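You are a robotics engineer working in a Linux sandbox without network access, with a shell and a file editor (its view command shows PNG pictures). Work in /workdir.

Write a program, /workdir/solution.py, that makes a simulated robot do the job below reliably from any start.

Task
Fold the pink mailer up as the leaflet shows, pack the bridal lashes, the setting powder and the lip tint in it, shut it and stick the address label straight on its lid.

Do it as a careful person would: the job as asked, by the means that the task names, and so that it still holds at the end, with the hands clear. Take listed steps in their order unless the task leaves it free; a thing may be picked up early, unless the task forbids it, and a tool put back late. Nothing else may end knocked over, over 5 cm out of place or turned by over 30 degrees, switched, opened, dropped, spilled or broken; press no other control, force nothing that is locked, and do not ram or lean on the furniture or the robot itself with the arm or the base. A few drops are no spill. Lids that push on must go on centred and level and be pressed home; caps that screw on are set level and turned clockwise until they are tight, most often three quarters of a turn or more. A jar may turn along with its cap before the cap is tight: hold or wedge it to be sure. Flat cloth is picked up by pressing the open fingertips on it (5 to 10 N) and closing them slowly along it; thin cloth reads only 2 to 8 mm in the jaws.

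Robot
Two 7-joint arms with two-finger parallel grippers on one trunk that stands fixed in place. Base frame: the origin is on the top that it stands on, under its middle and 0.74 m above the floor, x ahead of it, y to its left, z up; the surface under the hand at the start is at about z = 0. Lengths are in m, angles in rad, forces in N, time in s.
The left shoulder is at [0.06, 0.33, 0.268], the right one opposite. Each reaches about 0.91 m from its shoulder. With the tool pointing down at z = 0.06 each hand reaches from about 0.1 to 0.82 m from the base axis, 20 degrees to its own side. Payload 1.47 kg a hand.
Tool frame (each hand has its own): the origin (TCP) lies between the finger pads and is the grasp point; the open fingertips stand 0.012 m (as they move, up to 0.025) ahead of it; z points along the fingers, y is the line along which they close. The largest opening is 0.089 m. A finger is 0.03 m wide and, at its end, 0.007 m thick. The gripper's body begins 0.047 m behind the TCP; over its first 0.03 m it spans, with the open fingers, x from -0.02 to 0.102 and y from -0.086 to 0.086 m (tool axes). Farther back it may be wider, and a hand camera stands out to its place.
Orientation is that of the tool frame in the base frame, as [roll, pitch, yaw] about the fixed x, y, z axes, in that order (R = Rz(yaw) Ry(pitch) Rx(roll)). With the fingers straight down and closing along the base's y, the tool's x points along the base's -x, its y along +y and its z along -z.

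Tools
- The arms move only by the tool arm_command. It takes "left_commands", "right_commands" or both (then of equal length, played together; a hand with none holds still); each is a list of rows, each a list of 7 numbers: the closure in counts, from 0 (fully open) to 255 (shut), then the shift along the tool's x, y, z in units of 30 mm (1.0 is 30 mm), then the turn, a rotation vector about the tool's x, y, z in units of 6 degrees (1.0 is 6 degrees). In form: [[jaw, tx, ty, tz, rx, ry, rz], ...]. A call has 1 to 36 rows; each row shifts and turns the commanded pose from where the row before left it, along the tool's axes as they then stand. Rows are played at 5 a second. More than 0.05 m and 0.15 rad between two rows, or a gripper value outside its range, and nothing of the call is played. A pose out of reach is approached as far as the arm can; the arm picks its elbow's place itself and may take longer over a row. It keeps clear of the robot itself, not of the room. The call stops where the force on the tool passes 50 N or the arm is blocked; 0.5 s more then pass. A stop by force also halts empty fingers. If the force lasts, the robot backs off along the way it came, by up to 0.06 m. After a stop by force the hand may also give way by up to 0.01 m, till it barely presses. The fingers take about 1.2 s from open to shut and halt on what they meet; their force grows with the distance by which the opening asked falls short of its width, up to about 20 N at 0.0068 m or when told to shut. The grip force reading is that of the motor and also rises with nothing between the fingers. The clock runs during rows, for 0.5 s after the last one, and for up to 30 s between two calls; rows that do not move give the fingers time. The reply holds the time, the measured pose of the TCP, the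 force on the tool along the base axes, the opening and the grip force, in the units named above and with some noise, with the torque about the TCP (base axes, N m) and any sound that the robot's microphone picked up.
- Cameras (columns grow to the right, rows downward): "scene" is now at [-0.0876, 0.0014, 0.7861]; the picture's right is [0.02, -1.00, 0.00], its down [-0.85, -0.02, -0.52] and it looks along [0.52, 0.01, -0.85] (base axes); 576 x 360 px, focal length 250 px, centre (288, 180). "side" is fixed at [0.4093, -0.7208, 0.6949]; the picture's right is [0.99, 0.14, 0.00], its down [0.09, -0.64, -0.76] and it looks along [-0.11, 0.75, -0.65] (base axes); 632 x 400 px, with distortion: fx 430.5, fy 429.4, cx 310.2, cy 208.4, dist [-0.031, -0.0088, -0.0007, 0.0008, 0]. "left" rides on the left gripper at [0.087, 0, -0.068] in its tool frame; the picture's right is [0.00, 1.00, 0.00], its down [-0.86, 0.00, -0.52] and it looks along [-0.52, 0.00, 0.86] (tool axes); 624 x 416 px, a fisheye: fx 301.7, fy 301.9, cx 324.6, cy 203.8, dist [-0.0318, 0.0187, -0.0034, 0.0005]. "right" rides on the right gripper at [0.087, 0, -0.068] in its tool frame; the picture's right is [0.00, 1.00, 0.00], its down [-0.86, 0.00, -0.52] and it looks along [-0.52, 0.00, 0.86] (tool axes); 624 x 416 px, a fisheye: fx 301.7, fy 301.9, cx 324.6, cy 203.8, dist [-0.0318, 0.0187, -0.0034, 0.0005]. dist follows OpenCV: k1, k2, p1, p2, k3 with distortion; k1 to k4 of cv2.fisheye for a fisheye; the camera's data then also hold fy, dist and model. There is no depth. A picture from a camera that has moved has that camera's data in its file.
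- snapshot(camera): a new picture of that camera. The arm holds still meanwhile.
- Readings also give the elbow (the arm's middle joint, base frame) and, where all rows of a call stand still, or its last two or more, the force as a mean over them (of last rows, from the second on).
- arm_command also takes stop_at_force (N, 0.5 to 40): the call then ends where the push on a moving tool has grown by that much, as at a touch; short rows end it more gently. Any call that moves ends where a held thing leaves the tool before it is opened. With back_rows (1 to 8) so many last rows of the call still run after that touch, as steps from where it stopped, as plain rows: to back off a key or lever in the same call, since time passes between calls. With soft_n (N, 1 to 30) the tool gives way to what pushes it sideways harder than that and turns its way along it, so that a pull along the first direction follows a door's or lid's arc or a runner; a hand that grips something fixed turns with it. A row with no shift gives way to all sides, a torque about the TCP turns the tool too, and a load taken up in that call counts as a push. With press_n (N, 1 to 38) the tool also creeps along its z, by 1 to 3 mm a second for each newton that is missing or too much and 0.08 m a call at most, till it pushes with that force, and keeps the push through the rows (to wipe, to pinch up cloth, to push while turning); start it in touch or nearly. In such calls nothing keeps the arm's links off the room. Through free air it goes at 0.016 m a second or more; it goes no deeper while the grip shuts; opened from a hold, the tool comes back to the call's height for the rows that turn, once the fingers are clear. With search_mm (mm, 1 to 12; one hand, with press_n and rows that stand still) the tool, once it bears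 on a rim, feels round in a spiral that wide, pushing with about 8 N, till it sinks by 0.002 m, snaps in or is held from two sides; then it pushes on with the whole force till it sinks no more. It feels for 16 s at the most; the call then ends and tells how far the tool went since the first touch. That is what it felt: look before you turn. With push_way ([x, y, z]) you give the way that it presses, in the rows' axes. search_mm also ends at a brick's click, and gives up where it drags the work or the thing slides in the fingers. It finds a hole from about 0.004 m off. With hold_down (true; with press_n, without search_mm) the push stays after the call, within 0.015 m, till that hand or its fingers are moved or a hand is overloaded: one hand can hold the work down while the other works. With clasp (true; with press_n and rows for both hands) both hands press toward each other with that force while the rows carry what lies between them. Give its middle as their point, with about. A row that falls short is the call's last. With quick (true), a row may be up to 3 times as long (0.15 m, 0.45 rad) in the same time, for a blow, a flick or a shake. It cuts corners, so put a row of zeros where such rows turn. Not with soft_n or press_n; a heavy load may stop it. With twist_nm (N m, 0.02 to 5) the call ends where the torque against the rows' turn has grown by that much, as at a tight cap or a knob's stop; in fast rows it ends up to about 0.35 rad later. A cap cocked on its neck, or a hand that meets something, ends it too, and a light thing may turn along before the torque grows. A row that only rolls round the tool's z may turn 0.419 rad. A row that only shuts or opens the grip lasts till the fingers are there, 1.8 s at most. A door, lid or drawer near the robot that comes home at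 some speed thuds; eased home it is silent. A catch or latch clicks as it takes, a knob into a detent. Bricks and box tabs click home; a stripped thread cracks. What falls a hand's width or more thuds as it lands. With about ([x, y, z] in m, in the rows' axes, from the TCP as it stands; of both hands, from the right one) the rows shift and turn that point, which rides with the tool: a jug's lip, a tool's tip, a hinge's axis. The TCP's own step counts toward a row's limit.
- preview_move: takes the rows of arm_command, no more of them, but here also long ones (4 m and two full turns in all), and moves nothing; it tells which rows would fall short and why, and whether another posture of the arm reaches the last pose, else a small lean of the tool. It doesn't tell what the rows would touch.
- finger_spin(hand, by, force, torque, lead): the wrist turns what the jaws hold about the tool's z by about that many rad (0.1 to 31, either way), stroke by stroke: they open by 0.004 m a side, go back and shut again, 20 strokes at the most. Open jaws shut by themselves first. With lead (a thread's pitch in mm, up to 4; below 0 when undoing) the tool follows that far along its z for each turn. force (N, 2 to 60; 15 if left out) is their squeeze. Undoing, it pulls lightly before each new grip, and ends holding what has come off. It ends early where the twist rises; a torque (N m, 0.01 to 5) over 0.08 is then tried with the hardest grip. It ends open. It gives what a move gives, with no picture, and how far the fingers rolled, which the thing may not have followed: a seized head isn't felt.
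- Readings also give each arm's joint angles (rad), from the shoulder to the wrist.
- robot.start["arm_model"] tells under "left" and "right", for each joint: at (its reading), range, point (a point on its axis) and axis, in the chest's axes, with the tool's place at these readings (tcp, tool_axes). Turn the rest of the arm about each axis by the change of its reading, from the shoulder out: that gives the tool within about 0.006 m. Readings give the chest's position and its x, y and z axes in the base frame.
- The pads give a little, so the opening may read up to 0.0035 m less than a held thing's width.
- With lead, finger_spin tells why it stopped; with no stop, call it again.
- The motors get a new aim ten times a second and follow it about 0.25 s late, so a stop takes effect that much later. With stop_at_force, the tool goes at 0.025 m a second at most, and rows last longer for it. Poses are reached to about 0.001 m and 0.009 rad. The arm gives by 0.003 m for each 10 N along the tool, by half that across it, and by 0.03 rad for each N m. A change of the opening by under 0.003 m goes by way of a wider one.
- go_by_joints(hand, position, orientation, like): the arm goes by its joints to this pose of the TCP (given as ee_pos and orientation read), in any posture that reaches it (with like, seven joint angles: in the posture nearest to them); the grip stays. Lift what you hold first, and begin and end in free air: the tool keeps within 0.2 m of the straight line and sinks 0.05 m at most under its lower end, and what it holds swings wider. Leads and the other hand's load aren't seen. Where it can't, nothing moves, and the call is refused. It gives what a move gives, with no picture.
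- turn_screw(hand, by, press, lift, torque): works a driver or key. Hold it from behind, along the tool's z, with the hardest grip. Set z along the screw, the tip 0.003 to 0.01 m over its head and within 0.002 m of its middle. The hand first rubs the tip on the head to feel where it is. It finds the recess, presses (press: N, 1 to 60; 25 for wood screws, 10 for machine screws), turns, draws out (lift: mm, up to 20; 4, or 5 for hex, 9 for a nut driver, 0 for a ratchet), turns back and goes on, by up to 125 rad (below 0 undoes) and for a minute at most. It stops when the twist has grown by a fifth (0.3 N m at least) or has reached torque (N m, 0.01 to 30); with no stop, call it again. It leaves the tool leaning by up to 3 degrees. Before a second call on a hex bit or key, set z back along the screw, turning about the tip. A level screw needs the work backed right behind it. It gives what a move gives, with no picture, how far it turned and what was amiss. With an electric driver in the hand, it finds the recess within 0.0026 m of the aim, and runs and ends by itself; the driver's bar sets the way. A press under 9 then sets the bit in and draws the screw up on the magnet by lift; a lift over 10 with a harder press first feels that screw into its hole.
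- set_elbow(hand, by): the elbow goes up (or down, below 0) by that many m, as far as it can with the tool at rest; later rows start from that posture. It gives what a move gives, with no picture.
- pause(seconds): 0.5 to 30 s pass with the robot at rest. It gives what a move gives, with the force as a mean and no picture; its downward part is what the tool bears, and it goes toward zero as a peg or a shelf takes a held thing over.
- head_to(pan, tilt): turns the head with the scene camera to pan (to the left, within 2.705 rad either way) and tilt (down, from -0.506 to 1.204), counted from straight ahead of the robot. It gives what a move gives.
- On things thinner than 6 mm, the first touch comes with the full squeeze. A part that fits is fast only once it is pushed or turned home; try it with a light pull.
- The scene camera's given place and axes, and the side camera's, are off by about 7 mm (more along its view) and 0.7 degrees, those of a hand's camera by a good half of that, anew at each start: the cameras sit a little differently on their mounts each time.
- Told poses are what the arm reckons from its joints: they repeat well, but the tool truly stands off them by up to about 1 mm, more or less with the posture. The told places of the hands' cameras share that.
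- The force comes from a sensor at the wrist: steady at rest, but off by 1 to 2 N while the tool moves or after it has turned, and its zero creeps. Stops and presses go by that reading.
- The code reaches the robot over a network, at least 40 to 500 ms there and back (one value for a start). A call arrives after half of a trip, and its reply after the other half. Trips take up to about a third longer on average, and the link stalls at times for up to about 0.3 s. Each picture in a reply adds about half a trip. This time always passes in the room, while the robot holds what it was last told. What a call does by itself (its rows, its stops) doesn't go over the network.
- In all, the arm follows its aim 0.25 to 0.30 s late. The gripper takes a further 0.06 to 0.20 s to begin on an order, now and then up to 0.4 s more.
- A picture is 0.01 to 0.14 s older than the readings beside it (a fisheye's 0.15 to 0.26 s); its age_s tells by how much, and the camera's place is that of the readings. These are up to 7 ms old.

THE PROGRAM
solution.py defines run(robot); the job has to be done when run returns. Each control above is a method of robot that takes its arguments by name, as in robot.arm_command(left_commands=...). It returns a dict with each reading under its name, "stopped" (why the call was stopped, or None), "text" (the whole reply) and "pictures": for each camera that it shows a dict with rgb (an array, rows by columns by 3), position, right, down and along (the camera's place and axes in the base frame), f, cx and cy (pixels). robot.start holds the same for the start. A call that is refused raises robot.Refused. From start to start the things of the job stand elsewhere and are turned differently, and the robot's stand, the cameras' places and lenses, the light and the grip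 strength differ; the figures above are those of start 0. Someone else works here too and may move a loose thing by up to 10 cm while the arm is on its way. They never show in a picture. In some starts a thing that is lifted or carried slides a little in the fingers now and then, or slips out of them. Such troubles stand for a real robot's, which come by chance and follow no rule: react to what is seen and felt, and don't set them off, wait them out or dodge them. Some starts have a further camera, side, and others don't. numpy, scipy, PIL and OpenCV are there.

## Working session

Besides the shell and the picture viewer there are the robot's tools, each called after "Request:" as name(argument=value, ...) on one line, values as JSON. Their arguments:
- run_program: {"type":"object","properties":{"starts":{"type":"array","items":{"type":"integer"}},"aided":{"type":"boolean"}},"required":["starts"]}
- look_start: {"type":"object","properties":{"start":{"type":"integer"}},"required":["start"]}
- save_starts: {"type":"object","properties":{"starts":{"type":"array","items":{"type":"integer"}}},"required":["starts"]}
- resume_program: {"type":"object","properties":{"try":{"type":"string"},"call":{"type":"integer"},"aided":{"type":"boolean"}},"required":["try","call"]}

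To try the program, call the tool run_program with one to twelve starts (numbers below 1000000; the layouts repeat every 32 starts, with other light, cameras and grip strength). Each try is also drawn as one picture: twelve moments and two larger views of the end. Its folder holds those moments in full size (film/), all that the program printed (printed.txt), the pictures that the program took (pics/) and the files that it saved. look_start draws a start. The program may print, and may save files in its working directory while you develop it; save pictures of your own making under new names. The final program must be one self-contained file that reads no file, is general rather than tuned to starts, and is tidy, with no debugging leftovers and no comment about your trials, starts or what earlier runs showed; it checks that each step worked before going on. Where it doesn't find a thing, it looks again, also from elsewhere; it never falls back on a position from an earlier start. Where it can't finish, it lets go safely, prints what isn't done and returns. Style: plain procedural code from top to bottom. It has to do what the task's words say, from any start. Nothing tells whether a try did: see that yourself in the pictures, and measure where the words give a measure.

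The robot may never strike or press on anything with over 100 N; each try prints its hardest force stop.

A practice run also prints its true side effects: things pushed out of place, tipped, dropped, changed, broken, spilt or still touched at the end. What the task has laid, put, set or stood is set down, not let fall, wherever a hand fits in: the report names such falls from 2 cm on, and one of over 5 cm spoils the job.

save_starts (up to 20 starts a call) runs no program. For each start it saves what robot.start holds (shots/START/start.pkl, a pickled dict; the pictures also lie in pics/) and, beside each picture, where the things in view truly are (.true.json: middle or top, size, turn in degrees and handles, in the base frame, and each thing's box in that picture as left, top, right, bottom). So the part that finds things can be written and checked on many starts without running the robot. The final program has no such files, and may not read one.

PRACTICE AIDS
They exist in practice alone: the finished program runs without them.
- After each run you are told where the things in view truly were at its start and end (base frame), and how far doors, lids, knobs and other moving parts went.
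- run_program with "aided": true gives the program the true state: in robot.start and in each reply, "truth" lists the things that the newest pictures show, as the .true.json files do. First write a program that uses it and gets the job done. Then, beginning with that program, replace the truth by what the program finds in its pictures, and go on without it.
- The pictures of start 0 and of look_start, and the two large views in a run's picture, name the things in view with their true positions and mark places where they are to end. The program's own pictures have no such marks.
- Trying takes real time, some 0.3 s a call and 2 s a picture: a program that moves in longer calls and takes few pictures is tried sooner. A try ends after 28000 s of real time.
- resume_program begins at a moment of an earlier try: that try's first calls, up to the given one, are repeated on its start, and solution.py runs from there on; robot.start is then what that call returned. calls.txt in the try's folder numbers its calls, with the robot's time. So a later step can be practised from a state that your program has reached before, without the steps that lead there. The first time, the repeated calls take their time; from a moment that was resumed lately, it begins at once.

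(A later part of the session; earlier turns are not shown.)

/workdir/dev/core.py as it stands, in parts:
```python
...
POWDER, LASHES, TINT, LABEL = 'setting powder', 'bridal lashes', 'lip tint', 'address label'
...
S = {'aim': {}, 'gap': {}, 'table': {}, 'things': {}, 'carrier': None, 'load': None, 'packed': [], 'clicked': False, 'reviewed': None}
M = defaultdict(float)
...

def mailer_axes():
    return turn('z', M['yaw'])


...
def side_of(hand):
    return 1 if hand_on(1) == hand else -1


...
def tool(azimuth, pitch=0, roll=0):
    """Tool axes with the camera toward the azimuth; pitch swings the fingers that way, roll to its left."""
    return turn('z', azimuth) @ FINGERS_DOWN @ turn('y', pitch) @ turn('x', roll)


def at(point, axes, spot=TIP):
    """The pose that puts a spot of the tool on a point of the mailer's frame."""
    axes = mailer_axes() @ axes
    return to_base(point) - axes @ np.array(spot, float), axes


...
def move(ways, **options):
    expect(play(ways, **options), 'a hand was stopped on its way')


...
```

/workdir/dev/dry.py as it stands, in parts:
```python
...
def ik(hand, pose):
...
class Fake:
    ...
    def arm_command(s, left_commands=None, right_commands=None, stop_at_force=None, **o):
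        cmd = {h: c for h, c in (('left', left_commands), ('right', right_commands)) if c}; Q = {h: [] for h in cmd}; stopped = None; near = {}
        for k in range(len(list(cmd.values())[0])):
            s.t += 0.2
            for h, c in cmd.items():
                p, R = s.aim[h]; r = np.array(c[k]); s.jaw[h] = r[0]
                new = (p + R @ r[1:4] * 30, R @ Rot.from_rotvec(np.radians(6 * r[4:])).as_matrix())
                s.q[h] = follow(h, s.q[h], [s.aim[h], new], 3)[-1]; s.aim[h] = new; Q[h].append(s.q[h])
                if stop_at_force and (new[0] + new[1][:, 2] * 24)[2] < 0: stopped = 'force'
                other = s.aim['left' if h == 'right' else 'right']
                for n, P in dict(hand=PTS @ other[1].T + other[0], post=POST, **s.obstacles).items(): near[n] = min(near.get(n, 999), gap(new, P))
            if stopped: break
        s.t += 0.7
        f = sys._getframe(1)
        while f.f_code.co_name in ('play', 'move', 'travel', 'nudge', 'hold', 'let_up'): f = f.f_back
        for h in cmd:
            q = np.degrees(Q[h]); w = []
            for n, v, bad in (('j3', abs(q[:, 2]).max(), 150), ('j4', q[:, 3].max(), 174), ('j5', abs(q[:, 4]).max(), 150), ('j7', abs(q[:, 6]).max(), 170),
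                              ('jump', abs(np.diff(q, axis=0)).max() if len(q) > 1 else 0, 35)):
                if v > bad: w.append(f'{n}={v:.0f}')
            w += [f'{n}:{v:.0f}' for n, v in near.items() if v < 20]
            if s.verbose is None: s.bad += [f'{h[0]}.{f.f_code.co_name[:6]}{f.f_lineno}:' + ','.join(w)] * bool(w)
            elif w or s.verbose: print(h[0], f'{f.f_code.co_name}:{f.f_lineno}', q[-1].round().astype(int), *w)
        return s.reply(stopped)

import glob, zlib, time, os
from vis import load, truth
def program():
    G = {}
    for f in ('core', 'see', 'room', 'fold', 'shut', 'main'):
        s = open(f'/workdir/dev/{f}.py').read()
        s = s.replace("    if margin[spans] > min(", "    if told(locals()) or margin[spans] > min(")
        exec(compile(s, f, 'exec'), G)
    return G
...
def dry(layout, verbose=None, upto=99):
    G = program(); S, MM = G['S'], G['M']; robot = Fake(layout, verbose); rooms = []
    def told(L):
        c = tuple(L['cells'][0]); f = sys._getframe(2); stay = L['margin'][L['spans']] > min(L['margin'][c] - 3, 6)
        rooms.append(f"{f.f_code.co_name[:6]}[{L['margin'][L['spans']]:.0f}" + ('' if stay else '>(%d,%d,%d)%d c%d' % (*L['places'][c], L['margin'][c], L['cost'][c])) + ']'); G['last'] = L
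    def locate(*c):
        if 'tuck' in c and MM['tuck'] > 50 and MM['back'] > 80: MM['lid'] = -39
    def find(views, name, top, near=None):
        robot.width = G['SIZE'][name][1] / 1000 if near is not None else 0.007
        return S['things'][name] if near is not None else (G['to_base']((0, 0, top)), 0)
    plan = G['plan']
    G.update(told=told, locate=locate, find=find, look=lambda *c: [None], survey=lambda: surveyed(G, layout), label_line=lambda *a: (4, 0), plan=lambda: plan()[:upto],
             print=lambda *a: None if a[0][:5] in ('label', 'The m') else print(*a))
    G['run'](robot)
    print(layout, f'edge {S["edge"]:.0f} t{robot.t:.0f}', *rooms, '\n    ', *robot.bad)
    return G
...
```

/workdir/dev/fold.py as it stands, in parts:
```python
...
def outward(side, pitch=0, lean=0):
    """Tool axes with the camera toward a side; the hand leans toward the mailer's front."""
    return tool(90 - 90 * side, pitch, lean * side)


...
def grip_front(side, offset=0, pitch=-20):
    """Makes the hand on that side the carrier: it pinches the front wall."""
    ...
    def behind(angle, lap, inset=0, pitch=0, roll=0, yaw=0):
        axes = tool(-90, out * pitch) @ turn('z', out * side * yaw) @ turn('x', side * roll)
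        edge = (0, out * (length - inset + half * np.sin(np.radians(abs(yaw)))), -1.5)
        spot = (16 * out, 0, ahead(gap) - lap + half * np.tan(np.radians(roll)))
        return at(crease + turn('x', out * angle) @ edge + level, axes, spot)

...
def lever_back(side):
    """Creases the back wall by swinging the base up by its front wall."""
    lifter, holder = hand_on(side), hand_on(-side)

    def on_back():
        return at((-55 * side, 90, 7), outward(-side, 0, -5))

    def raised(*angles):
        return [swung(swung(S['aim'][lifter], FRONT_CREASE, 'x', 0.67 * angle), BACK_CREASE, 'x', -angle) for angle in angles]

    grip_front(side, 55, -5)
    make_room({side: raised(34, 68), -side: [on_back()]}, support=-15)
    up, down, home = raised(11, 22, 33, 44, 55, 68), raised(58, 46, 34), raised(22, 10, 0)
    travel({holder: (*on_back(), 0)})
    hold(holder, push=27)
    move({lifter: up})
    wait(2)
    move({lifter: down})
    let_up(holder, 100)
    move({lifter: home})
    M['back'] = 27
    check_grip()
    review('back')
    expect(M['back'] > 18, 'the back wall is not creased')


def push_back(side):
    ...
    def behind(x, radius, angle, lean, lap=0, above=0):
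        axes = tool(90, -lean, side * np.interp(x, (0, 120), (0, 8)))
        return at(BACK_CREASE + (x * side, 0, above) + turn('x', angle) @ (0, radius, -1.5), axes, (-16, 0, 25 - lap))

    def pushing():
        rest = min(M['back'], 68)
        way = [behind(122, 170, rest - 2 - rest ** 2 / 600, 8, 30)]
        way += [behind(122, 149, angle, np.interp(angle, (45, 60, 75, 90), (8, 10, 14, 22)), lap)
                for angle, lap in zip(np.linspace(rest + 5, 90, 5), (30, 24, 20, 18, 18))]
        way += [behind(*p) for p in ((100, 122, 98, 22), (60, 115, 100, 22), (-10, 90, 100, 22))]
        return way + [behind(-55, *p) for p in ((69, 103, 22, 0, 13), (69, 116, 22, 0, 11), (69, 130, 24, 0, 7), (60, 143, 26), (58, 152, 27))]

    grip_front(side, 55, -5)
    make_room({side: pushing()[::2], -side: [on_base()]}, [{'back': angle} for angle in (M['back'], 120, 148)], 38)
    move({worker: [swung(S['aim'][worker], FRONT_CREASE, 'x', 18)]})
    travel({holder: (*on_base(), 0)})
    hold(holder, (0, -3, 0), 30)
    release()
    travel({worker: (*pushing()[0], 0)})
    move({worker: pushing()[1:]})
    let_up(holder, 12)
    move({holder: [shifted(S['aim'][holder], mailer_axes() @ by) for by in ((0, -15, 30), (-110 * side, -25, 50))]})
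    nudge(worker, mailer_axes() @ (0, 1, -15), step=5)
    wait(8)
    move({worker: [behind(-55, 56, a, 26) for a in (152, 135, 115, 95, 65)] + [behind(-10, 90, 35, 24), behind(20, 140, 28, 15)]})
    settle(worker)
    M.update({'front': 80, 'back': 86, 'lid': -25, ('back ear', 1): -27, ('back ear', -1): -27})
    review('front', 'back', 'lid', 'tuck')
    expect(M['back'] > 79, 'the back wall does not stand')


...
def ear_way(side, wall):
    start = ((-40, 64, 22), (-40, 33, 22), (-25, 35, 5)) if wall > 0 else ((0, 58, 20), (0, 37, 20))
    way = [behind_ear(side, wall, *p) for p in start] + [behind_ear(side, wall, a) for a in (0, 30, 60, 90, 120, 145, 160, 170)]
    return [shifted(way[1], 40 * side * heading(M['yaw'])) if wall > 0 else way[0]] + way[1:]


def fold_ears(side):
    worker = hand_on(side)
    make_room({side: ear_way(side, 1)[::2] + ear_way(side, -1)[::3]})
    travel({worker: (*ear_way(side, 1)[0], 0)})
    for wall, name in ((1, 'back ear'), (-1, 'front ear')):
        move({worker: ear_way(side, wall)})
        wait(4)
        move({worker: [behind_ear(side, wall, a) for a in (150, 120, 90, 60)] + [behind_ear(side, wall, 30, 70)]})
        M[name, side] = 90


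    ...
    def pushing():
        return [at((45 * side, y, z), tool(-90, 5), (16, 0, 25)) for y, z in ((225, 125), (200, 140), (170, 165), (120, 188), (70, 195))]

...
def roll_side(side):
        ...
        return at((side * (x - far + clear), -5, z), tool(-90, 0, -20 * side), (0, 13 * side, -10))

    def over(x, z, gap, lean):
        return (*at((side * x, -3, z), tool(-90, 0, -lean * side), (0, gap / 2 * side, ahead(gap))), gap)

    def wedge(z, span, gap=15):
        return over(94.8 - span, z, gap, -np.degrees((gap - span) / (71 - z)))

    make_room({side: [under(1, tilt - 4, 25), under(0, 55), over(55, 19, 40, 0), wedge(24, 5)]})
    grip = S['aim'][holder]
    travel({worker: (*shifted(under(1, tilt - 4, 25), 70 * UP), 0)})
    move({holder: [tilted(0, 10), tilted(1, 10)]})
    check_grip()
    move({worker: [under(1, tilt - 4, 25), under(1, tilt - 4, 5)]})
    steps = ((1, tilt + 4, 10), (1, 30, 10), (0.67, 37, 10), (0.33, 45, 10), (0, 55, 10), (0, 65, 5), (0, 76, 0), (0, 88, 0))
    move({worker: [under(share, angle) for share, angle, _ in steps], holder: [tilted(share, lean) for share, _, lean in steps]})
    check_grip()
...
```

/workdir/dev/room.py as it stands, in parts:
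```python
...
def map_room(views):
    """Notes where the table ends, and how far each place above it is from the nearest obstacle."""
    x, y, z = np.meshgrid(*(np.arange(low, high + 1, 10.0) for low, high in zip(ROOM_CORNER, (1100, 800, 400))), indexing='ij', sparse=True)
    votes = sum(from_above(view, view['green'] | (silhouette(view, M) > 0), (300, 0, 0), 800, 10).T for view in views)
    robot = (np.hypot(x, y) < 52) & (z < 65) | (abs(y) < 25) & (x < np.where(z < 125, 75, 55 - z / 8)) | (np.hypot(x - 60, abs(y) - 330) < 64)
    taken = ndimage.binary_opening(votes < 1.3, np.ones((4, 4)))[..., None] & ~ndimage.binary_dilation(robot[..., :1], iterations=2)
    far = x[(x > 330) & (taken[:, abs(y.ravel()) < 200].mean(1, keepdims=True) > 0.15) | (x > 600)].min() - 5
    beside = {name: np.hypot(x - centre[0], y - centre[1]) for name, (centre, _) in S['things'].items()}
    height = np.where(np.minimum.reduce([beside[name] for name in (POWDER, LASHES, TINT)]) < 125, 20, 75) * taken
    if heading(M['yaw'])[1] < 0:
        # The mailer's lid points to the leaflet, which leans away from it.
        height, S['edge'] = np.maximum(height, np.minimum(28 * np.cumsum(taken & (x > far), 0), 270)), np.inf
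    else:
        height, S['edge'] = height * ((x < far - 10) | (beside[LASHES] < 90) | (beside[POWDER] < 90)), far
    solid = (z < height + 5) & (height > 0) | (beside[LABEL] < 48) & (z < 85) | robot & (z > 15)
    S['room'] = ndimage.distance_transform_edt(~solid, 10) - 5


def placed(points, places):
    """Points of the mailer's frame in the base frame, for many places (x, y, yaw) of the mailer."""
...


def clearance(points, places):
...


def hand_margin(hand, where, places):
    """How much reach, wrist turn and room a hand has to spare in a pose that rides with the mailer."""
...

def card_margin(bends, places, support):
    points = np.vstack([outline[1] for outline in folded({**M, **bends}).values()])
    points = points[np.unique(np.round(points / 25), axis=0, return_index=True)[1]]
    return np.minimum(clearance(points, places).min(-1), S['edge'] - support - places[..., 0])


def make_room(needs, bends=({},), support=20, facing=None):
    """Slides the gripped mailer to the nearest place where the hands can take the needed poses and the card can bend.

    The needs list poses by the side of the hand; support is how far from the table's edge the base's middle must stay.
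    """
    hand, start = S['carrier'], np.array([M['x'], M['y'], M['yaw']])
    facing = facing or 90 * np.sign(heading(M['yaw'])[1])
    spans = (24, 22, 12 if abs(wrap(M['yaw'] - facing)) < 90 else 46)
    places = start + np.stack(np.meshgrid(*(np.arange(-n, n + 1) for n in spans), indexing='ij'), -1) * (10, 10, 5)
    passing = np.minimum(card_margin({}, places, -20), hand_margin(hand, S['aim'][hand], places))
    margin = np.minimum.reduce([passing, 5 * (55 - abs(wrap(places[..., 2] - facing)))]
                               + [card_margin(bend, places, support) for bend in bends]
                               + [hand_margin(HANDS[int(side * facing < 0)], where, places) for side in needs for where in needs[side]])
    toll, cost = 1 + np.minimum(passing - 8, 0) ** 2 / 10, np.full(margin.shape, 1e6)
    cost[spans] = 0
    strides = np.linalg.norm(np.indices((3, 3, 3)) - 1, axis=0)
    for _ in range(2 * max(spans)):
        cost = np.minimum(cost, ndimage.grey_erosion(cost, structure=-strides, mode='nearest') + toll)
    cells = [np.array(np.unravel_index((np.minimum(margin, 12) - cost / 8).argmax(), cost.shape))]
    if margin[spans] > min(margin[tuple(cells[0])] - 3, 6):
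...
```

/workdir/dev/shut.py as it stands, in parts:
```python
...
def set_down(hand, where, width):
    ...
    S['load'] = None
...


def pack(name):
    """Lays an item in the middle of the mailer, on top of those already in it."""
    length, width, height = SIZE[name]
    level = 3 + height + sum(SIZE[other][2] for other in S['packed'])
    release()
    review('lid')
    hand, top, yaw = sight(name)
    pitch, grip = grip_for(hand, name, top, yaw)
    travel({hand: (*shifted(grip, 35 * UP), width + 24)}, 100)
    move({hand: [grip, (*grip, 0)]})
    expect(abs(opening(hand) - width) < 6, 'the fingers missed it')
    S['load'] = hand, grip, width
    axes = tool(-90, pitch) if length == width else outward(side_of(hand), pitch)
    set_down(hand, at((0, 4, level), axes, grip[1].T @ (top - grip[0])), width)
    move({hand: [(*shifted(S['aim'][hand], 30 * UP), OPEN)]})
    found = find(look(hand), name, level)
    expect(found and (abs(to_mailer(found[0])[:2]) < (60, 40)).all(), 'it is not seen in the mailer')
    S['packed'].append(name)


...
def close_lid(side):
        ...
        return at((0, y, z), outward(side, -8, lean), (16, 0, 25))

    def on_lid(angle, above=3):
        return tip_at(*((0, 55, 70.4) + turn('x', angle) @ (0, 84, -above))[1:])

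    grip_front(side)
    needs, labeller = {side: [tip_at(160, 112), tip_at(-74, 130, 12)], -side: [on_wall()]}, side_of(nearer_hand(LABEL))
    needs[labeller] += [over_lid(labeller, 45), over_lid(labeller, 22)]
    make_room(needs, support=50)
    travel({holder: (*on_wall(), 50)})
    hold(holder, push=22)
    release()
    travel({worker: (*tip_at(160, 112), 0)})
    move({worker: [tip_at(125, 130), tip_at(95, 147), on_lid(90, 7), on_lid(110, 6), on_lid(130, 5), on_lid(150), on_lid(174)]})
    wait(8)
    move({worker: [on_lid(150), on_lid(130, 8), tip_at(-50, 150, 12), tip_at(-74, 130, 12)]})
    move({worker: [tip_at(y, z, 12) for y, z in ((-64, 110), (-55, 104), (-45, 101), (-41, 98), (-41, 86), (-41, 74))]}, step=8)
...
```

```bash
cd /workdir && sed -i "s/    plan = G\['plan'\]/    plan = G['plan']; surveyed(G, layout)/; s/survey=lambda: surveyed(G, layout)/survey=lambda: None/" dev/dry.py && python3 dev/dry.py 0 24
```

```text
0 edge 485 t471 lever_[13] push_b[-12>(345,80,93)15 c26] fold_e[-12>(395,120,83)18 c12] right_[19] roll_s[19] fold_e[-43>(425,90,68)17 c8] roll_s[39] fold_w[-77>(435,90,98)17 c12] fold_w[-62>(445,40,73)15 c12] bend_t[19] close_[-102>(395,40,103)12 c14] 
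     r.raise_64:hand:18 r.raise_67:hand:18 r.push_b135:post:8 r.push_b135:post:13 r.push_b136:hand:14 l.push_b137:hand:0 r.push_b141:post:0 r.park11:post:0 r.roll_s217:hand:8 r.roll_s220:hand:13 r.let_go16:hand:19 l.roll_s217:hand:8 l.roll_s220:hand:13 l.let_go16:hand:19 r.pack59:j4=174 r.fold_w87:j4=175 r.fold_w90:j4=174
    cpu 32
24 edge 385 t481 lever_[-15>(184,76,108)13 c11] push_b[-26>(334,126,118)12 c153] fold_e[17] right_[17] roll_s[17] fold_e[-147>(344,36,68)15 c24] roll_s[20] fold_w[-124>(344,36,113)20 c18] fold_w[-170>(344,-23,68)13 c20] bend_t[20] close_[-61>(314,-23,88)12 c9] 
     r.raise_64:hand:18 r.raise_67:hand:18 l.lever_97:j4=180 l.lever_97:j4=175,post:14 l.lever_98:j4=175,post:14 l.lever_98:j4=175,post:14 l.lever_102:j4=174 r.push_b136:hand:14 l.push_b137:hand:0 r.push_b141:post:0 r.park11:post:18 r.roll_s217:hand:8 r.roll_s220:hand:13 r.let_go16:hand:19 l.roll_s217:hand:8 l.roll_s220:hand:13 l.let_go16:hand:19 r.pack59:j4=175 r.pack58:j4=174 r.pack59:j4=175 r.set_do43:j7=179 r.set_do45:j7=180 r.set_do47:j7=180 r.pack58:j4=175 r.pack59:j4=176 r.set_do43:j4=175,j7=171 r.set_do45:j7=172 r.set_do47:j7=172
    cpu 28
```

```bash
cd /workdir && cat > tmp/c.py <<'E'
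import sys; sys.path.insert(0,'dev')
from dry import *
print(np.degrees(M['left']['range']).round())
G=program(); tool=G['tool']; sh=G['SHOULDER']['left']
for z in (20,120,200):
  for name,R in [('down',tool(0)),('out20',tool(0,20)),('out40',tool(0,40)),('in20',tool(0,-20)),('in40',tool(0,-40)),('side20',tool(0,0,20)),('side45',tool(0,0,45))]:
    row=[]
    for d in (215,225,235,250,270,300):
        hz=z-247*R[2,2]-268; p6=sh+(np.sqrt(max(d*d-hz*hz,100)),0,hz); q=np.degrees(ik('left',(p6+247*R[:,2],R))); row.append('%d:%.0f/%.0f/%.0f'%(d,q[3],q[4],q[5]))
    print(z,name,*row)
E
python3 tmp/c.py; grep -h -o "out of reach.\{0,120\}" runs/0[3-7]*/printed.txt | sort | uniq -c | sort -rn | head -8 | cut -c1-200
```

```text
[[-175.  175.]
 [-116.  118.]
 [-175.  175.]
 [  -3.  181.]
 [-175.  175.]
 [ -95.  178.]
 [-175.  175.]]
20 down 215:180/-0/20 225:178/-0/20 235:176/-0/19 250:173/-0/19 270:169/-0/19 300:164/-0/20
20 out20 215:178/0/-16 225:176/0/-16 235:174/0/-15 250:171/0/-14 270:168/0/-13 300:162/0/-10
20 out40 215:171/0/-57 225:170/0/-55 235:168/0/-53 250:166/0/-51 270:162/0/-48 300:157/0/-43
20 in20 215:179/-0/44 225:177/-0/44 235:175/-0/43 250:172/-0/42 270:169/-0/42 300:163/-0/42
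20 in40 215:178/-0/56 225:176/-0/56 235:174/-0/56 250:171/-0/56 270:167/-0/57 300:161/-0/58
20 side20 215:176/-55/24 225:174/-55/24 235:172/-55/24 250:169/-55/24 270:165/-53/25 300:160/-51/26
20 side45 215:171/-93/43 225:169/-92/43 235:167/-91/43 250:164/-89/43 270:161/-87/44 300:155/-84/44
120 down 215:178/-0/61 225:176/-0/58 235:174/-0/55 250:172/-0/52 270:168/-0/49 300:163/-0/46
120 out20 215:180/-0/25 225:178/-0/23 235:176/-0/21 250:173/-0/19 270:169/-0/17 300:164/-0/15
120 out40 215:177/0/-23 225:175/0/-23 235:173/0/-23 250:170/0/-23 270:167/0/-23 300:161/0/-21
120 in20 215:175/-0/80 225:173/-0/78 235:171/-0/76 250:169/-0/73 270:165/-0/70 300:160/-0/67
120 in40 215:173/-0/90 225:171/-0/88 235:169/-0/87 250:167/-0/85 270:163/-0/83 300:158/-0/82
120 side20 215:178/-24/56 225:176/-25/54 235:174/-26/52 250:171/-27/49 270:167/-28/47 300:162/-29/45
120 side45 215:175/-64/51 225:173/-64/50 235:171/-65/50 250:168/-65/50 270:164/-65/50 300:158/-65/50
200 down 215:171/-0/96 225:170/-0/91 235:169/-0/86 250:167/-0/81 270:165/-0/75 300:160/-0/68
200 out20 215:177/-0/64 225:176/-0/59 235:174/-0/54 250:172/-0/49 270:168/-0/43 300:163/-0/37
200 out40 215:180/-0/12 225:178/-0/9 235:176/-0/6 250:173/-0/4 270:169/-0/1 300:163/-0/-2
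200 in20 215:168/-0/110 225:167/-0/106 235:166/-0/103 250:164/-0/98 270:161/-0/93 300:156/-0/88
200 in40 215:167/-0/114 225:165/-0/112 235:164/-0/110 250:162/-0/107 270:159/-0/104 300:154/-0/100
200 side20 215:173/-20/88 225:172/-20/84 235:170/-20/80 250:168/-21/75 270:165/-21/70 300:160/-22/65
200 side45 215:175/-49/69 225:173/-50/67 235:171/-51/65 250:168/-52/64 270:164/-53/62 300:159/-54/60
      3 out of reach, approached as far as the arm can: row 1
      1 out of reach, approached as far as the arm can: row 4 (row 4: joint 3, 7 at its end (1 is at the shoulder); short by 0.024 m and 0.1
      1 out of reach, approached as far as the arm can: row 20 (row 20: the arm would meet the other arm; short by 0.007 m and 0.105 rad)
      1 out of reach, approached as far as the arm can: row 1 (row 1: the arm can't take that pose from this posture; short by 0.0 m and 0.0
```

```bash
cd /workdir && python3 - <<'E'
s=open('dev/fold.py').read()
s=s.replace("-side: [on_back()]}, support=-15)","-side: [on_back()]}, [{'back': 12}, {'back': 28}], -15)")
s=s.replace("""    grip_front(side, 55, -5)
    make_room({side: pushing()[::2],""","""    def leaving():
        return [behind(-55, 56, a, 26) for a in (152, 135, 115, 95, 65)] + [behind(-10, 90, 35, 24), behind(20, 140, 28, 15)]

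    grip_front(side, 55, -5)
    make_room({side: pushing() + leaving(),""")
s=s.replace("""move({worker: [behind(-55, 56, a, 26) for a in (152, 135, 115, 95, 65)] + [behind(-10, 90, 35, 24), behind(20, 140, 28, 15)]})""","move({worker: leaving()})")
open('dev/fold.py','w').write(s)
s=open('dev/shut.py').read()
s=s.replace("""    axes = tool(-90, pitch) if length == width else outward(side_of(hand), pitch)
    set_down(hand, at((0, 4, level), axes, grip[1].T @ (top - grip[0])), width)
""","""    places = [at((0, 4, level), tool(azimuth, pitch), grip[1].T @ (top - grip[0])) for azimuth in ((-90,) if length == width else (0, 180))]
    set_down(hand, max(places, key=lambda where: hand_margin(hand, where, mailer_place())), width)
""")
open('dev/shut.py','w').write(s)
s=open('dev/room.py').read()
s=s.replace("np.array([M['x'], M['y'], M['yaw']])","mailer_place()")
open('dev/room.py','w').write(s)
s=open('dev/core.py').read()
s=s.replace("def mailer_axes","def mailer_place():\n    return np.array([M['x'], M['y'], M['yaw']])\n\n\ndef mailer_axes")
open('dev/core.py','w').write(s)
s=open('dev/dry.py').read()
s=s.replace("q[:, 3].max(), 174","q[:, 3].max(), 178").replace("if v < 20]","if v < (0 if n == 'hand' and f.f_code.co_name == 'push_back' else 7)]")
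s=s.replace("G['last'] = L\n","""G['last'] = L
        im = np.uint8(np.stack([(S['room'][..., k] < 0) * 200 + 40 for k in (0, 5, 11)], -1))[110:40:-1, 140:20:-1]; im = cv2.resize(im, None, fx=3, fy=3, interpolation=0)
        px = lambda P: np.int32(np.stack([(605 - P[..., 1]) * .3, (605 - P[..., 0]) * .3], -1)); place = L['places'][L['spans'] if stay else c]
        for o in G['folded'](MM).values(): cv2.polylines(im, [px(G['placed'](o[1], place))], True, (180, 130, 255))
        for side, ws in L['needs'].items():
            for w in ws:
                b = px(G['placed'](G['to_mailer'](G['balls'](w)), place)); cv2.polylines(im, [b[[0, 7, 3, 5]]], False, (0, 255, 255 * (side > 0)))
        if S['edge'] < 600: im[int((605 - S['edge']) * .3)] = 128
        cv2.putText(im, f'{layout} ' + rooms[-1], (2, 205), 0, 0.4, (0, 0, 255)); IMS.append(im)
""").replace("def program():","IMS = []\ndef program():")
s+="""    while len(IMS) % 4: IMS.append(IMS[0] * 0)
    if IMS: cv2.imwrite('/workdir/tmp/o.png', np.vstack([np.hstack(IMS[k:k + 4]) for k in range(0, len(IMS), 4)][-4:]))
"""
s=s.replace("import glob, zlib","import cv2, glob, zlib")
open('dev/dry.py','w').write(s)
E
python3 dev/dry.py 24
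```

```text
24 edge 385 t481 lever_[-15>(304,96,138)14 c29] push_b[-11>(334,126,123)4 c8] fold_e[26] right_[26] roll_s[26] fold_e[-168>(344,36,68)15 c26] roll_s[20] fold_w[-124>(344,36,113)20 c18] fold_w[-170>(344,-23,68)13 c20] bend_t[20] close_[-61>(314,-23,88)12 c9] 
     r.lever_99:jump=73 r.push_b144:post:1
    cpu 37
```

View /workdir/tmp/o.png

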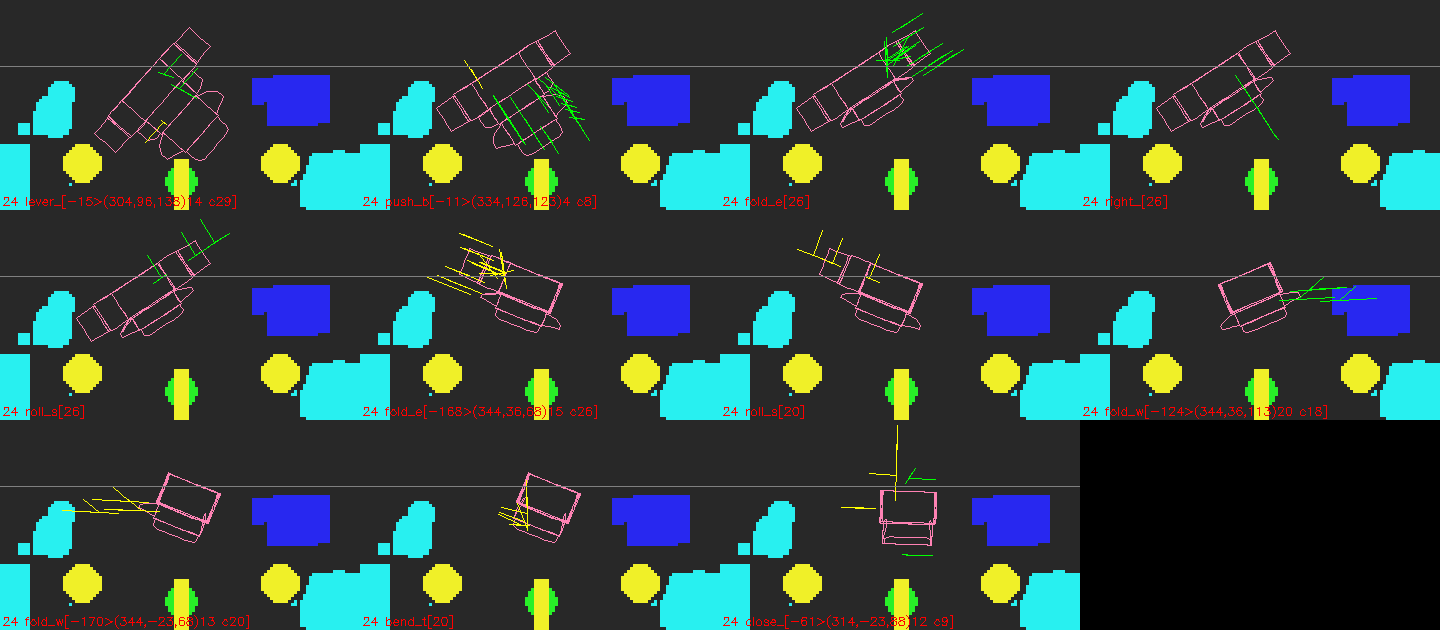

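```bash
cd /workdir && python3 - <<'E'
s=open('dev/room.py').read()
s=s.replace('''def card_margin(bends, places, support):
''','''def table_margin(points, places):
    return S['edge'] - placed(np.array([(x, y, 0) for x, y in points]), places)[..., 0].max(-1)


def card_margin(bends, places):
''').replace("np.minimum(clearance(points, places).min(-1), S['edge'] - support - places[..., 0])","clearance(points, places).min(-1)")
s=s.replace("def make_room(needs, bends=({},), support=20, facing=None):","def make_room(needs, pressed=((0, -15),), bends=(), facing=None):")
s=s.replace("The needs list poses by the side of the hand; support is how far from the table's edge the base's middle must stay.","The needs list poses by the side of the hand. The pressed points of the mailer have to be over the table.")
s=s.replace("np.minimum(card_margin({}, places, -20), hand_margin(hand, S['aim'][hand], places))","np.minimum.reduce([card_margin({}, places), table_margin([(0, 20)], places), hand_margin(hand, S['aim'][hand], places)])")
s=s.replace("[passing, 5 *","[passing, table_margin(pressed, places), 5 *").replace("card_margin(bend, places, support)","card_margin(bend, places)")
s=s.replace("    solid = (z < height + 5) & (height > 0) | (beside[LABEL] < 48) & (z < 85) | robot & (z > 15)","""    label, yaw = S['things'][LABEL]
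    local = (x - label[0] + 1j * (y - label[1])) * np.exp(-1j * np.radians(yaw))
    feeder = (abs(local.real) < 62) & (abs(local.imag - 50) < 72) & (z < 85)
    solid = (z < height + 5) & (height > 0) | feeder | robot & (z > 15)""")
open('dev/room.py','w').write(s)
s=open('dev/fold.py').read()
s=s.replace("[{'back': 12}, {'back': 28}], -15)","[(-55 * side, 70)], [{'back': 12}, {'back': 28}])")
s=s.replace("[{'back': angle} for angle in (M['back'], 120, 148)], 38)","[(-70 * side, -28), (-55 * side, -28)],\n              [{'back': angle} for angle in (120, 148)])")
s=s.replace("ear_way(side, -1)[::3]})","ear_way(side, -1)[::3]}, [(88 * side, -10), (0, -15)])")
s=s.replace("wedge(24, 5)]})","wedge(24, 5)]},\n              [(88 * side, -10), (0, -15), (-far * side, 0)])")
open('dev/fold.py','w').write(s)
s=open('dev/shut.py').read()
s=s.replace("make_room(needs, support=50)","make_room(needs, [(0, -45), (-95 * side, -20)])")
open('dev/shut.py','w').write(s)
E
python3 dev/dry.py 24; python3 dev/mk.py
```

```text
Traceback (most recent call last):
  File "/workdir/dev/dry.py", line 116, in <module>
    for layout in sys.argv[1:]: t = time.time(); dry(int(layout)); print('    cpu', round(time.time() - t))
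                                                 ~~~^^^^^^^^^^^^^
  File "/workdir/dev/dry.py", line 112, in dry
    G['run'](robot)
    ~~~~~~~~^^^^^^^
  File "main", line 56, in run
  File "main", line 23, in attempt
  File "shut", line 109, in bend_tuck
  File "room", line 126, in make_room
  File "room", line 107, in table_margin
  File "room", line 88, in placed
numpy._core._exceptions._UFuncNoLoopError: ufunc 'matmul' did not contain a loop with signature matching types (dtype('<U21'), dtype('complex128')) -> None
```

Request:
run_program(starts=[0,1,2,3], aided=true)

```text
start 0: the program ran to its end; ended at 228 s after 115 calls; force stops 4, the hardest at 63 N; side effects: none; picture: runs/080_start0/film.png
truly, at the start (base frame, m): pink mailer middle [0.304, 0.05, 0.002], turned 94.0 degrees; bridal lashes middle [0.377, -0.289, 0.013], turned 89.0 degrees; pink mailer inside top [0.3, 0.05, 0.003], turned 94.0 degrees; setting powder middle [0.221, -0.285, 0.013], turned 89.0 degrees; lip tint middle [0.299, -0.287, 0.014], turned 89.0 degrees; address label middle [0.313, 0.386, 0.076], turned 79.0 degrees; pink mailer right front ear middle [0.381, 0.168, 0.002], turned to -0.0 degrees (shut 90.0, open 0.0); pink mailer front wall middle [0.39, 0.056, 0.002], turned to 0.0 degrees (shut 90.0, open 0.0); pink mailer right outer wall middle [0.296, 0.178, 0.002], turned to -0.0 degrees (shut 90.0, open 0.0); order tray middle [0.297, -0.287, 0.006], turned 89.0 degrees; pink mailer right wall top middle [0.294, 0.215, 0.002], turned to -0.0 degrees (shut 90.0, open 0.0); pink mailer left inner wall middle [0.317, -0.152, 0.002], turned to -0.0 degrees (shut 90.0, open 0.0); pink mailer right inner wall middle [0.291, 0.252, 0.002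], turned to -0.0 degrees (shut 90.0, open 0.0); pink mailer left front ear middle [0.396, -0.057, 0.002], turned to -0.0 degrees (shut 90.0, open 0.0); pink mailer left wall top middle [0.315, -0.116, 0.002], turned to -0.0 degrees (shut 90.0, open 0.0); pink mailer right back ear middle [0.213, 0.157, 0.002], turned to 0.0 degrees (shut 90.0, open 0.0)
truly, at the end (base frame, m): pink mailer middle [0.424, 0.021, 0.002], turned 61.0 degrees; bridal lashes middle [0.377, -0.289, 0.013], turned 89.0 degrees; pink mailer inside top [0.421, 0.023, 0.003], turned 61.0 degrees; setting powder middle [0.221, -0.286, 0.013], turned 89.0 degrees; lip tint middle [0.299, -0.287, 0.014], turned 89.0 degrees; address label middle [0.313, 0.386, 0.076], turned 79.0 degrees; pink mailer left lid wing middle [0.302, -0.034, 0.114], turned to 1.0 degrees (shut 90.0, open 0.0); pink mailer right lid wing middle [0.406, 0.154, 0.113], turned to -1.1 degrees (shut 90.0, open 0.0); pink mailer left front ear middle [0.424, -0.107, 0.033], turned to -1.0 degrees (shut 90.0, open 0.0); pink mailer tuck flap middle [0.32, 0.079, 0.185], turned to 0.3 degrees (shut 90.0, open 0.0); pink mailer left back ear middle [0.316, -0.046, 0.034], turned to -20.1 degrees (shut 90.0, open 0.0); pink mailer left wall top middle [0.344, -0.124, 0.002], turned to 0.0 degrees (shut 90.0, open 0.0); pink mailer left inner wall middle [0.326, -0.156, 0.002], turned to 0.1 degrees (shut 90.0, open 0.0); pink mailer lid middle [0.354, 0.06, 0.114], turned to -24.7 degrees (shut 90.0, open 0.0); label feeder middle [0.253, 0.397, 0.038], turned 79.0 degrees; pink mailer left outer wall middle [0.362, -0.091, 0.002], turned to 0.2 degrees (shut 90.0, open 0.0)
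truly, parts that move: pink mailer right front ear turns from 90 (shut) to 0 (open) degrees: -0 at the start, -4.8 to 0.1 on the way, 0.1 at the end; pink mailer front wall turns from 90 (shut) to 0 (open) degrees: 0 at the start, 0 to 137.2 on the way, 72.3 at the end; pink mailer right outer wall turns from 90 (shut) to 0 (open) degrees: -0 at the start, -0 to 2.5 on the way, 0.1 at the end; pink mailer right wall top turns from 90 (shut) to 0 (open) degrees: -0 at the start, -0 to -0 on the way, -0 at the end; pink mailer left inner wall turns from 90 (shut) to 0 (open) degrees: -0 at the start, -0 to 0.1 on the way, 0.1 at the end; pink mailer right inner wall turns from 90 (shut) to 0 (open) degrees: -0 at the start, -0 to -0 on the way, -0 at the end; pink mailer left front ear turns from 90 (shut) to 0 (open) degrees: -0 at the start, -4.8 to -0 on the way, -1 at the end; pink mailer left wall top turns from 90 (shut) to 0 (open) degrees: -0 at the start, -0 to -0 on the way, 0 at the end
Trying to raise the front wall: the front wall does not stand.
Trying to raise the back wall: a hand was stopped on its way.
Trying to raise the back wall: the mailer does not look as it should.
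Trying to raise the back wall: the mailer does not look as it should.
Not done: raise the back wall, lock one side, lock the other side, pack the setting powder, pack the bridal lashes, pack the lip tint, fold one wing, fold the other wing, bend the tuck flap, shut the lid, stick the label on.

start 1: the program ran to its end; ended at 162 s after 127 calls; force stops 0; side effects: none; picture: runs/080_start1/film.png
truly, at the start (base frame, m): pink mailer middle [0.281, -0.053, 0.002], turned 103.0 degrees; bridal lashes middle [0.375, -0.383, 0.013], turned 89.0 degrees; pink mailer inside top [0.277, -0.053, 0.003], turned 103.0 degrees; setting powder middle [0.219, -0.381, 0.013], turned 89.0 degrees; lip tint middle [0.297, -0.382, 0.014], turned 89.0 degrees; address label middle [0.398, 0.292, 0.076], turned 61.0 degrees; folded pyjama top middle [0.075, -0.622, 0.031], turned 90.0 degrees; folded pyjama top middle [0.078, -0.616, 0.01], turned 89.0 degrees; pink mailer front wall middle [0.365, -0.034, 0.002], turned to 0.0 degrees (shut 90.0, open 0.0); pink mailer right front ear middle [0.339, 0.076, 0.002], turned to -0.0 degrees (shut 90.0, open 0.0); pink mailer left front ear middle [0.388, -0.144, 0.002], turned to -0.0 degrees (shut 90.0, open 0.0); pink mailer right outer wall middle [0.253, 0.072, 0.002], turned to -0.0 degrees (shut 90.0, open 0.0); pink mailer left outer wall middle [0.309, -0.178, 0.002], turned to -0.0 degrees (shut 90.0, open 0.0); pink mailer right wall top middle [0.245, 0.109, 0.002], turned to -0.0 degrees (shut 90.0, open 0.0); pink mailer left wall top middle [0.317, -0.214, 0.002], turned to -0.0 degrees (shut 90.0, open 0.0); pink mailer right inner wall middle [0.237, 0.145, 0.002], turned to -0.0 degrees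 (shut 90.0, open 0.0)
truly, at the end (base frame, m): pink mailer middle [0.281, -0.053, 0.002], turned 103.0 degrees; bridal lashes middle [0.375, -0.383, 0.013], turned 89.0 degrees; pink mailer inside top [0.277, -0.053, 0.003], turned 103.0 degrees; setting powder middle [0.219, -0.381, 0.013], turned 89.0 degrees; lip tint middle [0.297, -0.382, 0.014], turned 89.0 degrees; address label middle [0.398, 0.292, 0.076], turned 61.0 degrees; label feeder middle [0.345, 0.322, 0.038], turned 61.0 degrees; pink mailer left inner wall middle [0.325, -0.251, 0.002], turned to -0.0 degrees (shut 90.0, open 0.0); pink mailer right inner wall middle [0.237, 0.145, 0.002], turned to -0.0 degrees (shut 90.0, open 0.0); order tray middle [0.295, -0.382, 0.006], turned 89.0 degrees; pink mailer left wall top middle [0.317, -0.214, 0.002], turned to -0.0 degrees (shut 90.0, open 0.0); pink mailer right wall top middle [0.245, 0.109, 0.002], turned to -0.0 degrees (shut 90.0, open 0.0); pink mailer left outer wall middle [0.309, -0.178, 0.002], turned to -0.0 degrees (shut 90.0, open 0.0); pink mailer right outer wall middle [0.253, 0.072, 0.002], turned to -0.0 degrees (shut 90.0, open 0.0); pink mailer left back ear middle [0.223, -0.181, 0.002], turned to 0.0 degrees (shut 90.0, open 0.0); pink mailer right front ear middle [0.339, 0.076, 0.002], turned to -0.0 degrees (shut 90.0, open 0.0)
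truly, parts that move: pink mailer front wall turns from 90 (shut) to 0 (open) degrees: 0 at the start, 0 to 0 on the way, 0 at the end; pink mailer right front ear turns from 90 (shut) to 0 (open) degrees: -0 at the start, -0 to -0 on the way, -0 at the end; pink mailer left front ear turns from 90 (shut) to 0 (open) degrees: -0 at the start, -0 to -0 on the way, -0 at the end; pink mailer right outer wall turns from 90 (shut) to 0 (open) degrees: -0 at the start, -0 to -0 on the way, -0 at the end; pink mailer left outer wall turns from 90 (shut) to 0 (open) degrees: -0 at the start, -0 to -0 on the way, -0 at the end; pink mailer right wall top turns from 90 (shut) to 0 (open) degrees: -0 at the start, -0 to -0 on the way, -0 at the end; pink mailer left wall top turns from 90 (shut) to 0 (open) degrees: -0 at the start, -0 to -0 on the way, -0 at the end; pink mailer right inner wall turns from 90 (shut) to 0 (open) degrees: -0 at the start, -0 to -0 on the way, -0 at the end
Trying to find the things: the setting powder was not found.
Trying to find the things: the setting powder was not found.
Trying to find the things: the setting powder was not found.
Nothing is done.

start 2: the program ran to its end; ended at 188 s after 87 calls; force stops 0; side effects: none; picture: runs/080_start2/film.png
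truly, at the start (base frame, m): pink mailer middle [0.22, -0.011, 0.002], turned 83.0 degrees; bridal lashes middle [0.332, -0.477, 0.013], turned 1.0 degrees; pink mailer inside top [0.216, -0.011, 0.003], turned 83.0 degrees; setting powder middle [0.329, -0.321, 0.013], turned 1.0 degrees; lip tint middle [0.33, -0.399, 0.014], turned 1.0 degrees; address label middle [0.285, 0.375, 0.076], turned 126.0 degrees; order tray middle [0.33, -0.397, 0.006], turned 1.0 degrees; pink mailer front wall middle [0.305, -0.021, 0.002], turned to 0.0 degrees (shut 90.0, open 0.0); pink mailer right front ear middle [0.317, 0.091, 0.002], turned to -0.0 degrees (shut 90.0, open 0.0); pink mailer left front ear middle [0.291, -0.133, 0.002], turned to -0.0 degrees (shut 90.0, open 0.0); pink mailer right outer wall middle [0.235, 0.116, 0.002], turned to -0.0 degrees (shut 90.0, open 0.0); pink mailer left outer wall middle [0.205, -0.138, 0.002], turned to -0.0 degrees (shut 90.0, open 0.0); pink mailer right wall top middle [0.24, 0.153, 0.002], turned to -0.0 degrees (shut 90.0, open 0.0); pink mailer left inner wall middle [0.196, -0.213, 0.002], turned to -0.0 degrees (shut 90.0, open 0.0); pink mailer left wall top middle [0.201, -0.176, 0.002], turned to -0.0 degrees (shut 90.0, open 0.0); pink mailer right inner wall middle [0.244, 0.19, 0.002], turned to -0.0 degrees (shut 90.0, open 0.0)
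truly, at the end (base frame, m): pink mailer middle [0.304, -0.046, 0.002], turned 127.0 degrees; bridal lashes middle [0.332, -0.477, 0.013], turned 1.0 degrees; pink mailer inside top [0.301, -0.048, 0.003], turned 127.0 degrees; setting powder middle [0.329, -0.321, 0.013], turned 1.0 degrees; lip tint middle [0.33, -0.399, 0.014], turned 1.0 degrees; address label middle [0.285, 0.375, 0.076], turned 126.0 degrees; pink mailer right front ear middle [0.283, 0.078, 0.034], turned to -1.0 degrees (shut 90.0, open 0.0); label feeder middle [0.236, 0.339, 0.038], turned 126.0 degrees; pink mailer left lid wing middle [0.232, -0.234, 0.002], turned to 0.0 degrees (shut 90.0, open 0.0); order tray middle [0.33, -0.397, 0.006], turned 1.0 degrees; pink mailer left back ear middle [0.304, -0.187, 0.002], turned to 0.1 degrees (shut 90.0, open 0.0); pink mailer left inner wall middle [0.426, -0.209, 0.002], turned to -0.0 degrees (shut 90.0, open 0.0); pink mailer left wall top middle [0.404, -0.179, 0.002], turned to -0.0 degrees (shut 90.0, open 0.0); pink mailer right inner wall middle [0.183, 0.117, 0.002], turned to 0.0 degrees (shut 90.0, open 0.0); pink mailer right wall top middle [0.205, 0.087, 0.002], turned to 0.0 degrees (shut 90.0, open 0.0); pink mailer left outer wall middle [0.381, -0.149, 0.002], turned to 0.0 degrees (shut 90.0, open 0.0)
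truly, parts that move: pink mailer front wall turns from 90 (shut) to 0 (open) degrees: 0 at the start, 0 to 137 on the way, 80.5 at the end; pink mailer right front ear turns from 90 (shut) to 0 (open) degrees: -0 at the start, -4.4 to -0 on the way, -1 at the end; pink mailer left front ear turns from 90 (shut) to 0 (open) degrees: -0 at the start, -4.4 to -0 on the way, -1 at the end; pink mailer right outer wall turns from 90 (shut) to 0 (open) degrees: -0 at the start, -0 to 0.2 on the way, -0 at the end; pink mailer left outer wall turns from 90 (shut) to 0 (open) degrees: -0 at the start, -0 to 0.1 on the way, 0 at the end; pink mailer right wall top turns from 90 (shut) to 0 (open) degrees: -0 at the start, -0 to -0 on the way, 0 at the end; pink mailer left inner wall turns from 90 (shut) to 0 (open) degrees: -0 at the start, -0 to -0 on the way, -0 at the end; pink mailer left wall top turns from 90 (shut) to 0 (open) degrees: -0 at the start, -0 to -0 on the way, -0 at the end
Trying to crease the back wall: an arm could not get to its place.
Trying to crease the back wall: an arm could not get to its place.
Trying to crease the back wall: an arm could not get to its place.
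Not done: crease the back wall, raise the back wall, lock one side, lock the other side, pack the setting powder, pack the bridal lashes, pack the lip tint, fold one wing, fold the other wing, bend the tuck flap, shut the lid, stick the label on.

start 3: the program ran to its end; ended at 259 s after 140 calls; force stops 6, the hardest at 50 N; side effects: none; picture: runs/080_start3/film.png
truly, at the start (base frame, m): pink mailer middle [0.274, 0.045, 0.002], turned 69.0 degrees; bridal lashes middle [0.374, -0.289, 0.013], turned 90.0 degrees; pink mailer inside top [0.27, 0.047, 0.003], turned 69.0 degrees; setting powder middle [0.218, -0.288, 0.013], turned 90.0 degrees; lip tint middle [0.296, -0.288, 0.014], turned 90.0 degrees; address label middle [0.303, 0.414, 0.076], turned 90.0 degrees; pink mailer right front ear middle [0.393, 0.12, 0.002], turned to -0.0 degrees (shut 90.0, open 0.0); pink mailer front wall middle [0.354, 0.015, 0.002], turned to 0.0 degrees (shut 90.0, open 0.0); pink mailer right outer wall middle [0.32, 0.165, 0.002], turned to -0.0 degrees (shut 90.0, open 0.0); pink mailer right wall top middle [0.333, 0.2, 0.002], turned to -0.0 degrees (shut 90.0, open 0.0); pink mailer right inner wall middle [0.347, 0.235, 0.002], turned to -0.0 degrees (shut 90.0, open 0.0); pink mailer left front ear middle [0.312, -0.09, 0.002], turned to -0.0 degrees (shut 90.0, open 0.0); pink mailer right back ear middle [0.235, 0.181, 0.002], turned to 0.0 degrees (shut 90.0, open 0.0); pink mailer back wall middle [0.193, 0.076, 0.002], turned to -0.0 degrees (shut 90.0, open 0.0); order tray middle [0.294, -0.288, 0.006], turned 90.0 degrees; pink mailer left outer wall middle [0.228, -0.074, 0.002], turned to -0.0 degrees (shut 90.0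, open 0.0)
truly, at the end (base frame, m): pink mailer middle [0.417, 0.025, 0.002], turned 65.0 degrees; bridal lashes middle [0.374, -0.289, 0.013], turned 90.0 degrees; pink mailer inside top [0.413, 0.027, 0.003], turned 65.0 degrees; setting powder middle [0.218, -0.288, 0.013], turned 90.0 degrees; lip tint middle [0.296, -0.288, 0.014], turned 90.0 degrees; address label middle [0.303, 0.414, 0.076], turned 90.0 degrees; pink mailer left lid wing middle [0.295, -0.036, 0.113], turned to 1.1 degrees (shut 90.0, open 0.0); pink mailer left front ear middle [0.425, -0.103, 0.033], turned to -1.0 degrees (shut 90.0, open 0.0); pink mailer right lid wing middle [0.386, 0.158, 0.112], turned to -1.2 degrees (shut 90.0, open 0.0); pink mailer tuck flap middle [0.304, 0.078, 0.183], turned to 0.3 degrees (shut 90.0, open 0.0); pink mailer left back ear middle [0.312, -0.048, 0.033], turned to -24.1 degrees (shut 90.0, open 0.0); pink mailer lid middle [0.34, 0.061, 0.113], turned to -23.9 degrees (shut 90.0, open 0.0); pink mailer left wall top middle [0.346, -0.125, 0.002], turned to -0.1 degrees (shut 90.0, open 0.0); pink mailer left inner wall middle [0.331, -0.158, 0.002], turned to -0.1 degrees (shut 90.0, open 0.0); label feeder middle [0.242, 0.414, 0.038], turned 90.0 degrees; pink mailer left outer wall middle [0.363, -0.091, 0.002], turned to 0.4 degrees (shut 90.0, open 0.0)
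truly, parts that move: pink mailer right front ear turns from 90 (shut) to 0 (open) degrees: -0 at the start, -4.5 to 0.1 on the way, -1 at the end; pink mailer front wall turns from 90 (shut) to 0 (open) degrees: 0 at the start, 0 to 137 on the way, 72.5 at the end; pink mailer right outer wall turns from 90 (shut) to 0 (open) degrees: -0 at the start, -0 to 2.5 on the way, 0.1 at the end; pink mailer right wall top turns from 90 (shut) to 0 (open) degrees: -0 at the start, -0 to -0 on the way, -0 at the end; pink mailer right inner wall turns from 90 (shut) to 0 (open) degrees: -0 at the start, -0 to -0 on the way, -0 at the end; pink mailer left front ear turns from 90 (shut) to 0 (open) degrees: -0 at the start, -4.5 to -0 on the way, -1 at the end; pink mailer right back ear turns from 90 (shut) to 0 (open) degrees: 0 at the start, -49.3 to 0.4 on the way, -24.1 at the end; pink mailer back wall turns from 90 (shut) to 0 (open) degrees: -0 at the start, -0 to 153.7 on the way, 87 at the end
Trying to raise the front wall: the front wall does not stand.
Trying to raise the front wall: the front wall does not stand.
Trying to raise the back wall: a hand was stopped on its way.
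Trying to raise the back wall: the mailer does not look as it should.
Trying to raise the back wall: the mailer does not look as it should.
Not done: raise the back wall, lock one side, lock the other side, pack the setting powder, pack the bridal lashes, pack the lip tint, fold one wing, fold the other wing, bend the tuck flap, shut the lid, stick the label on.
```

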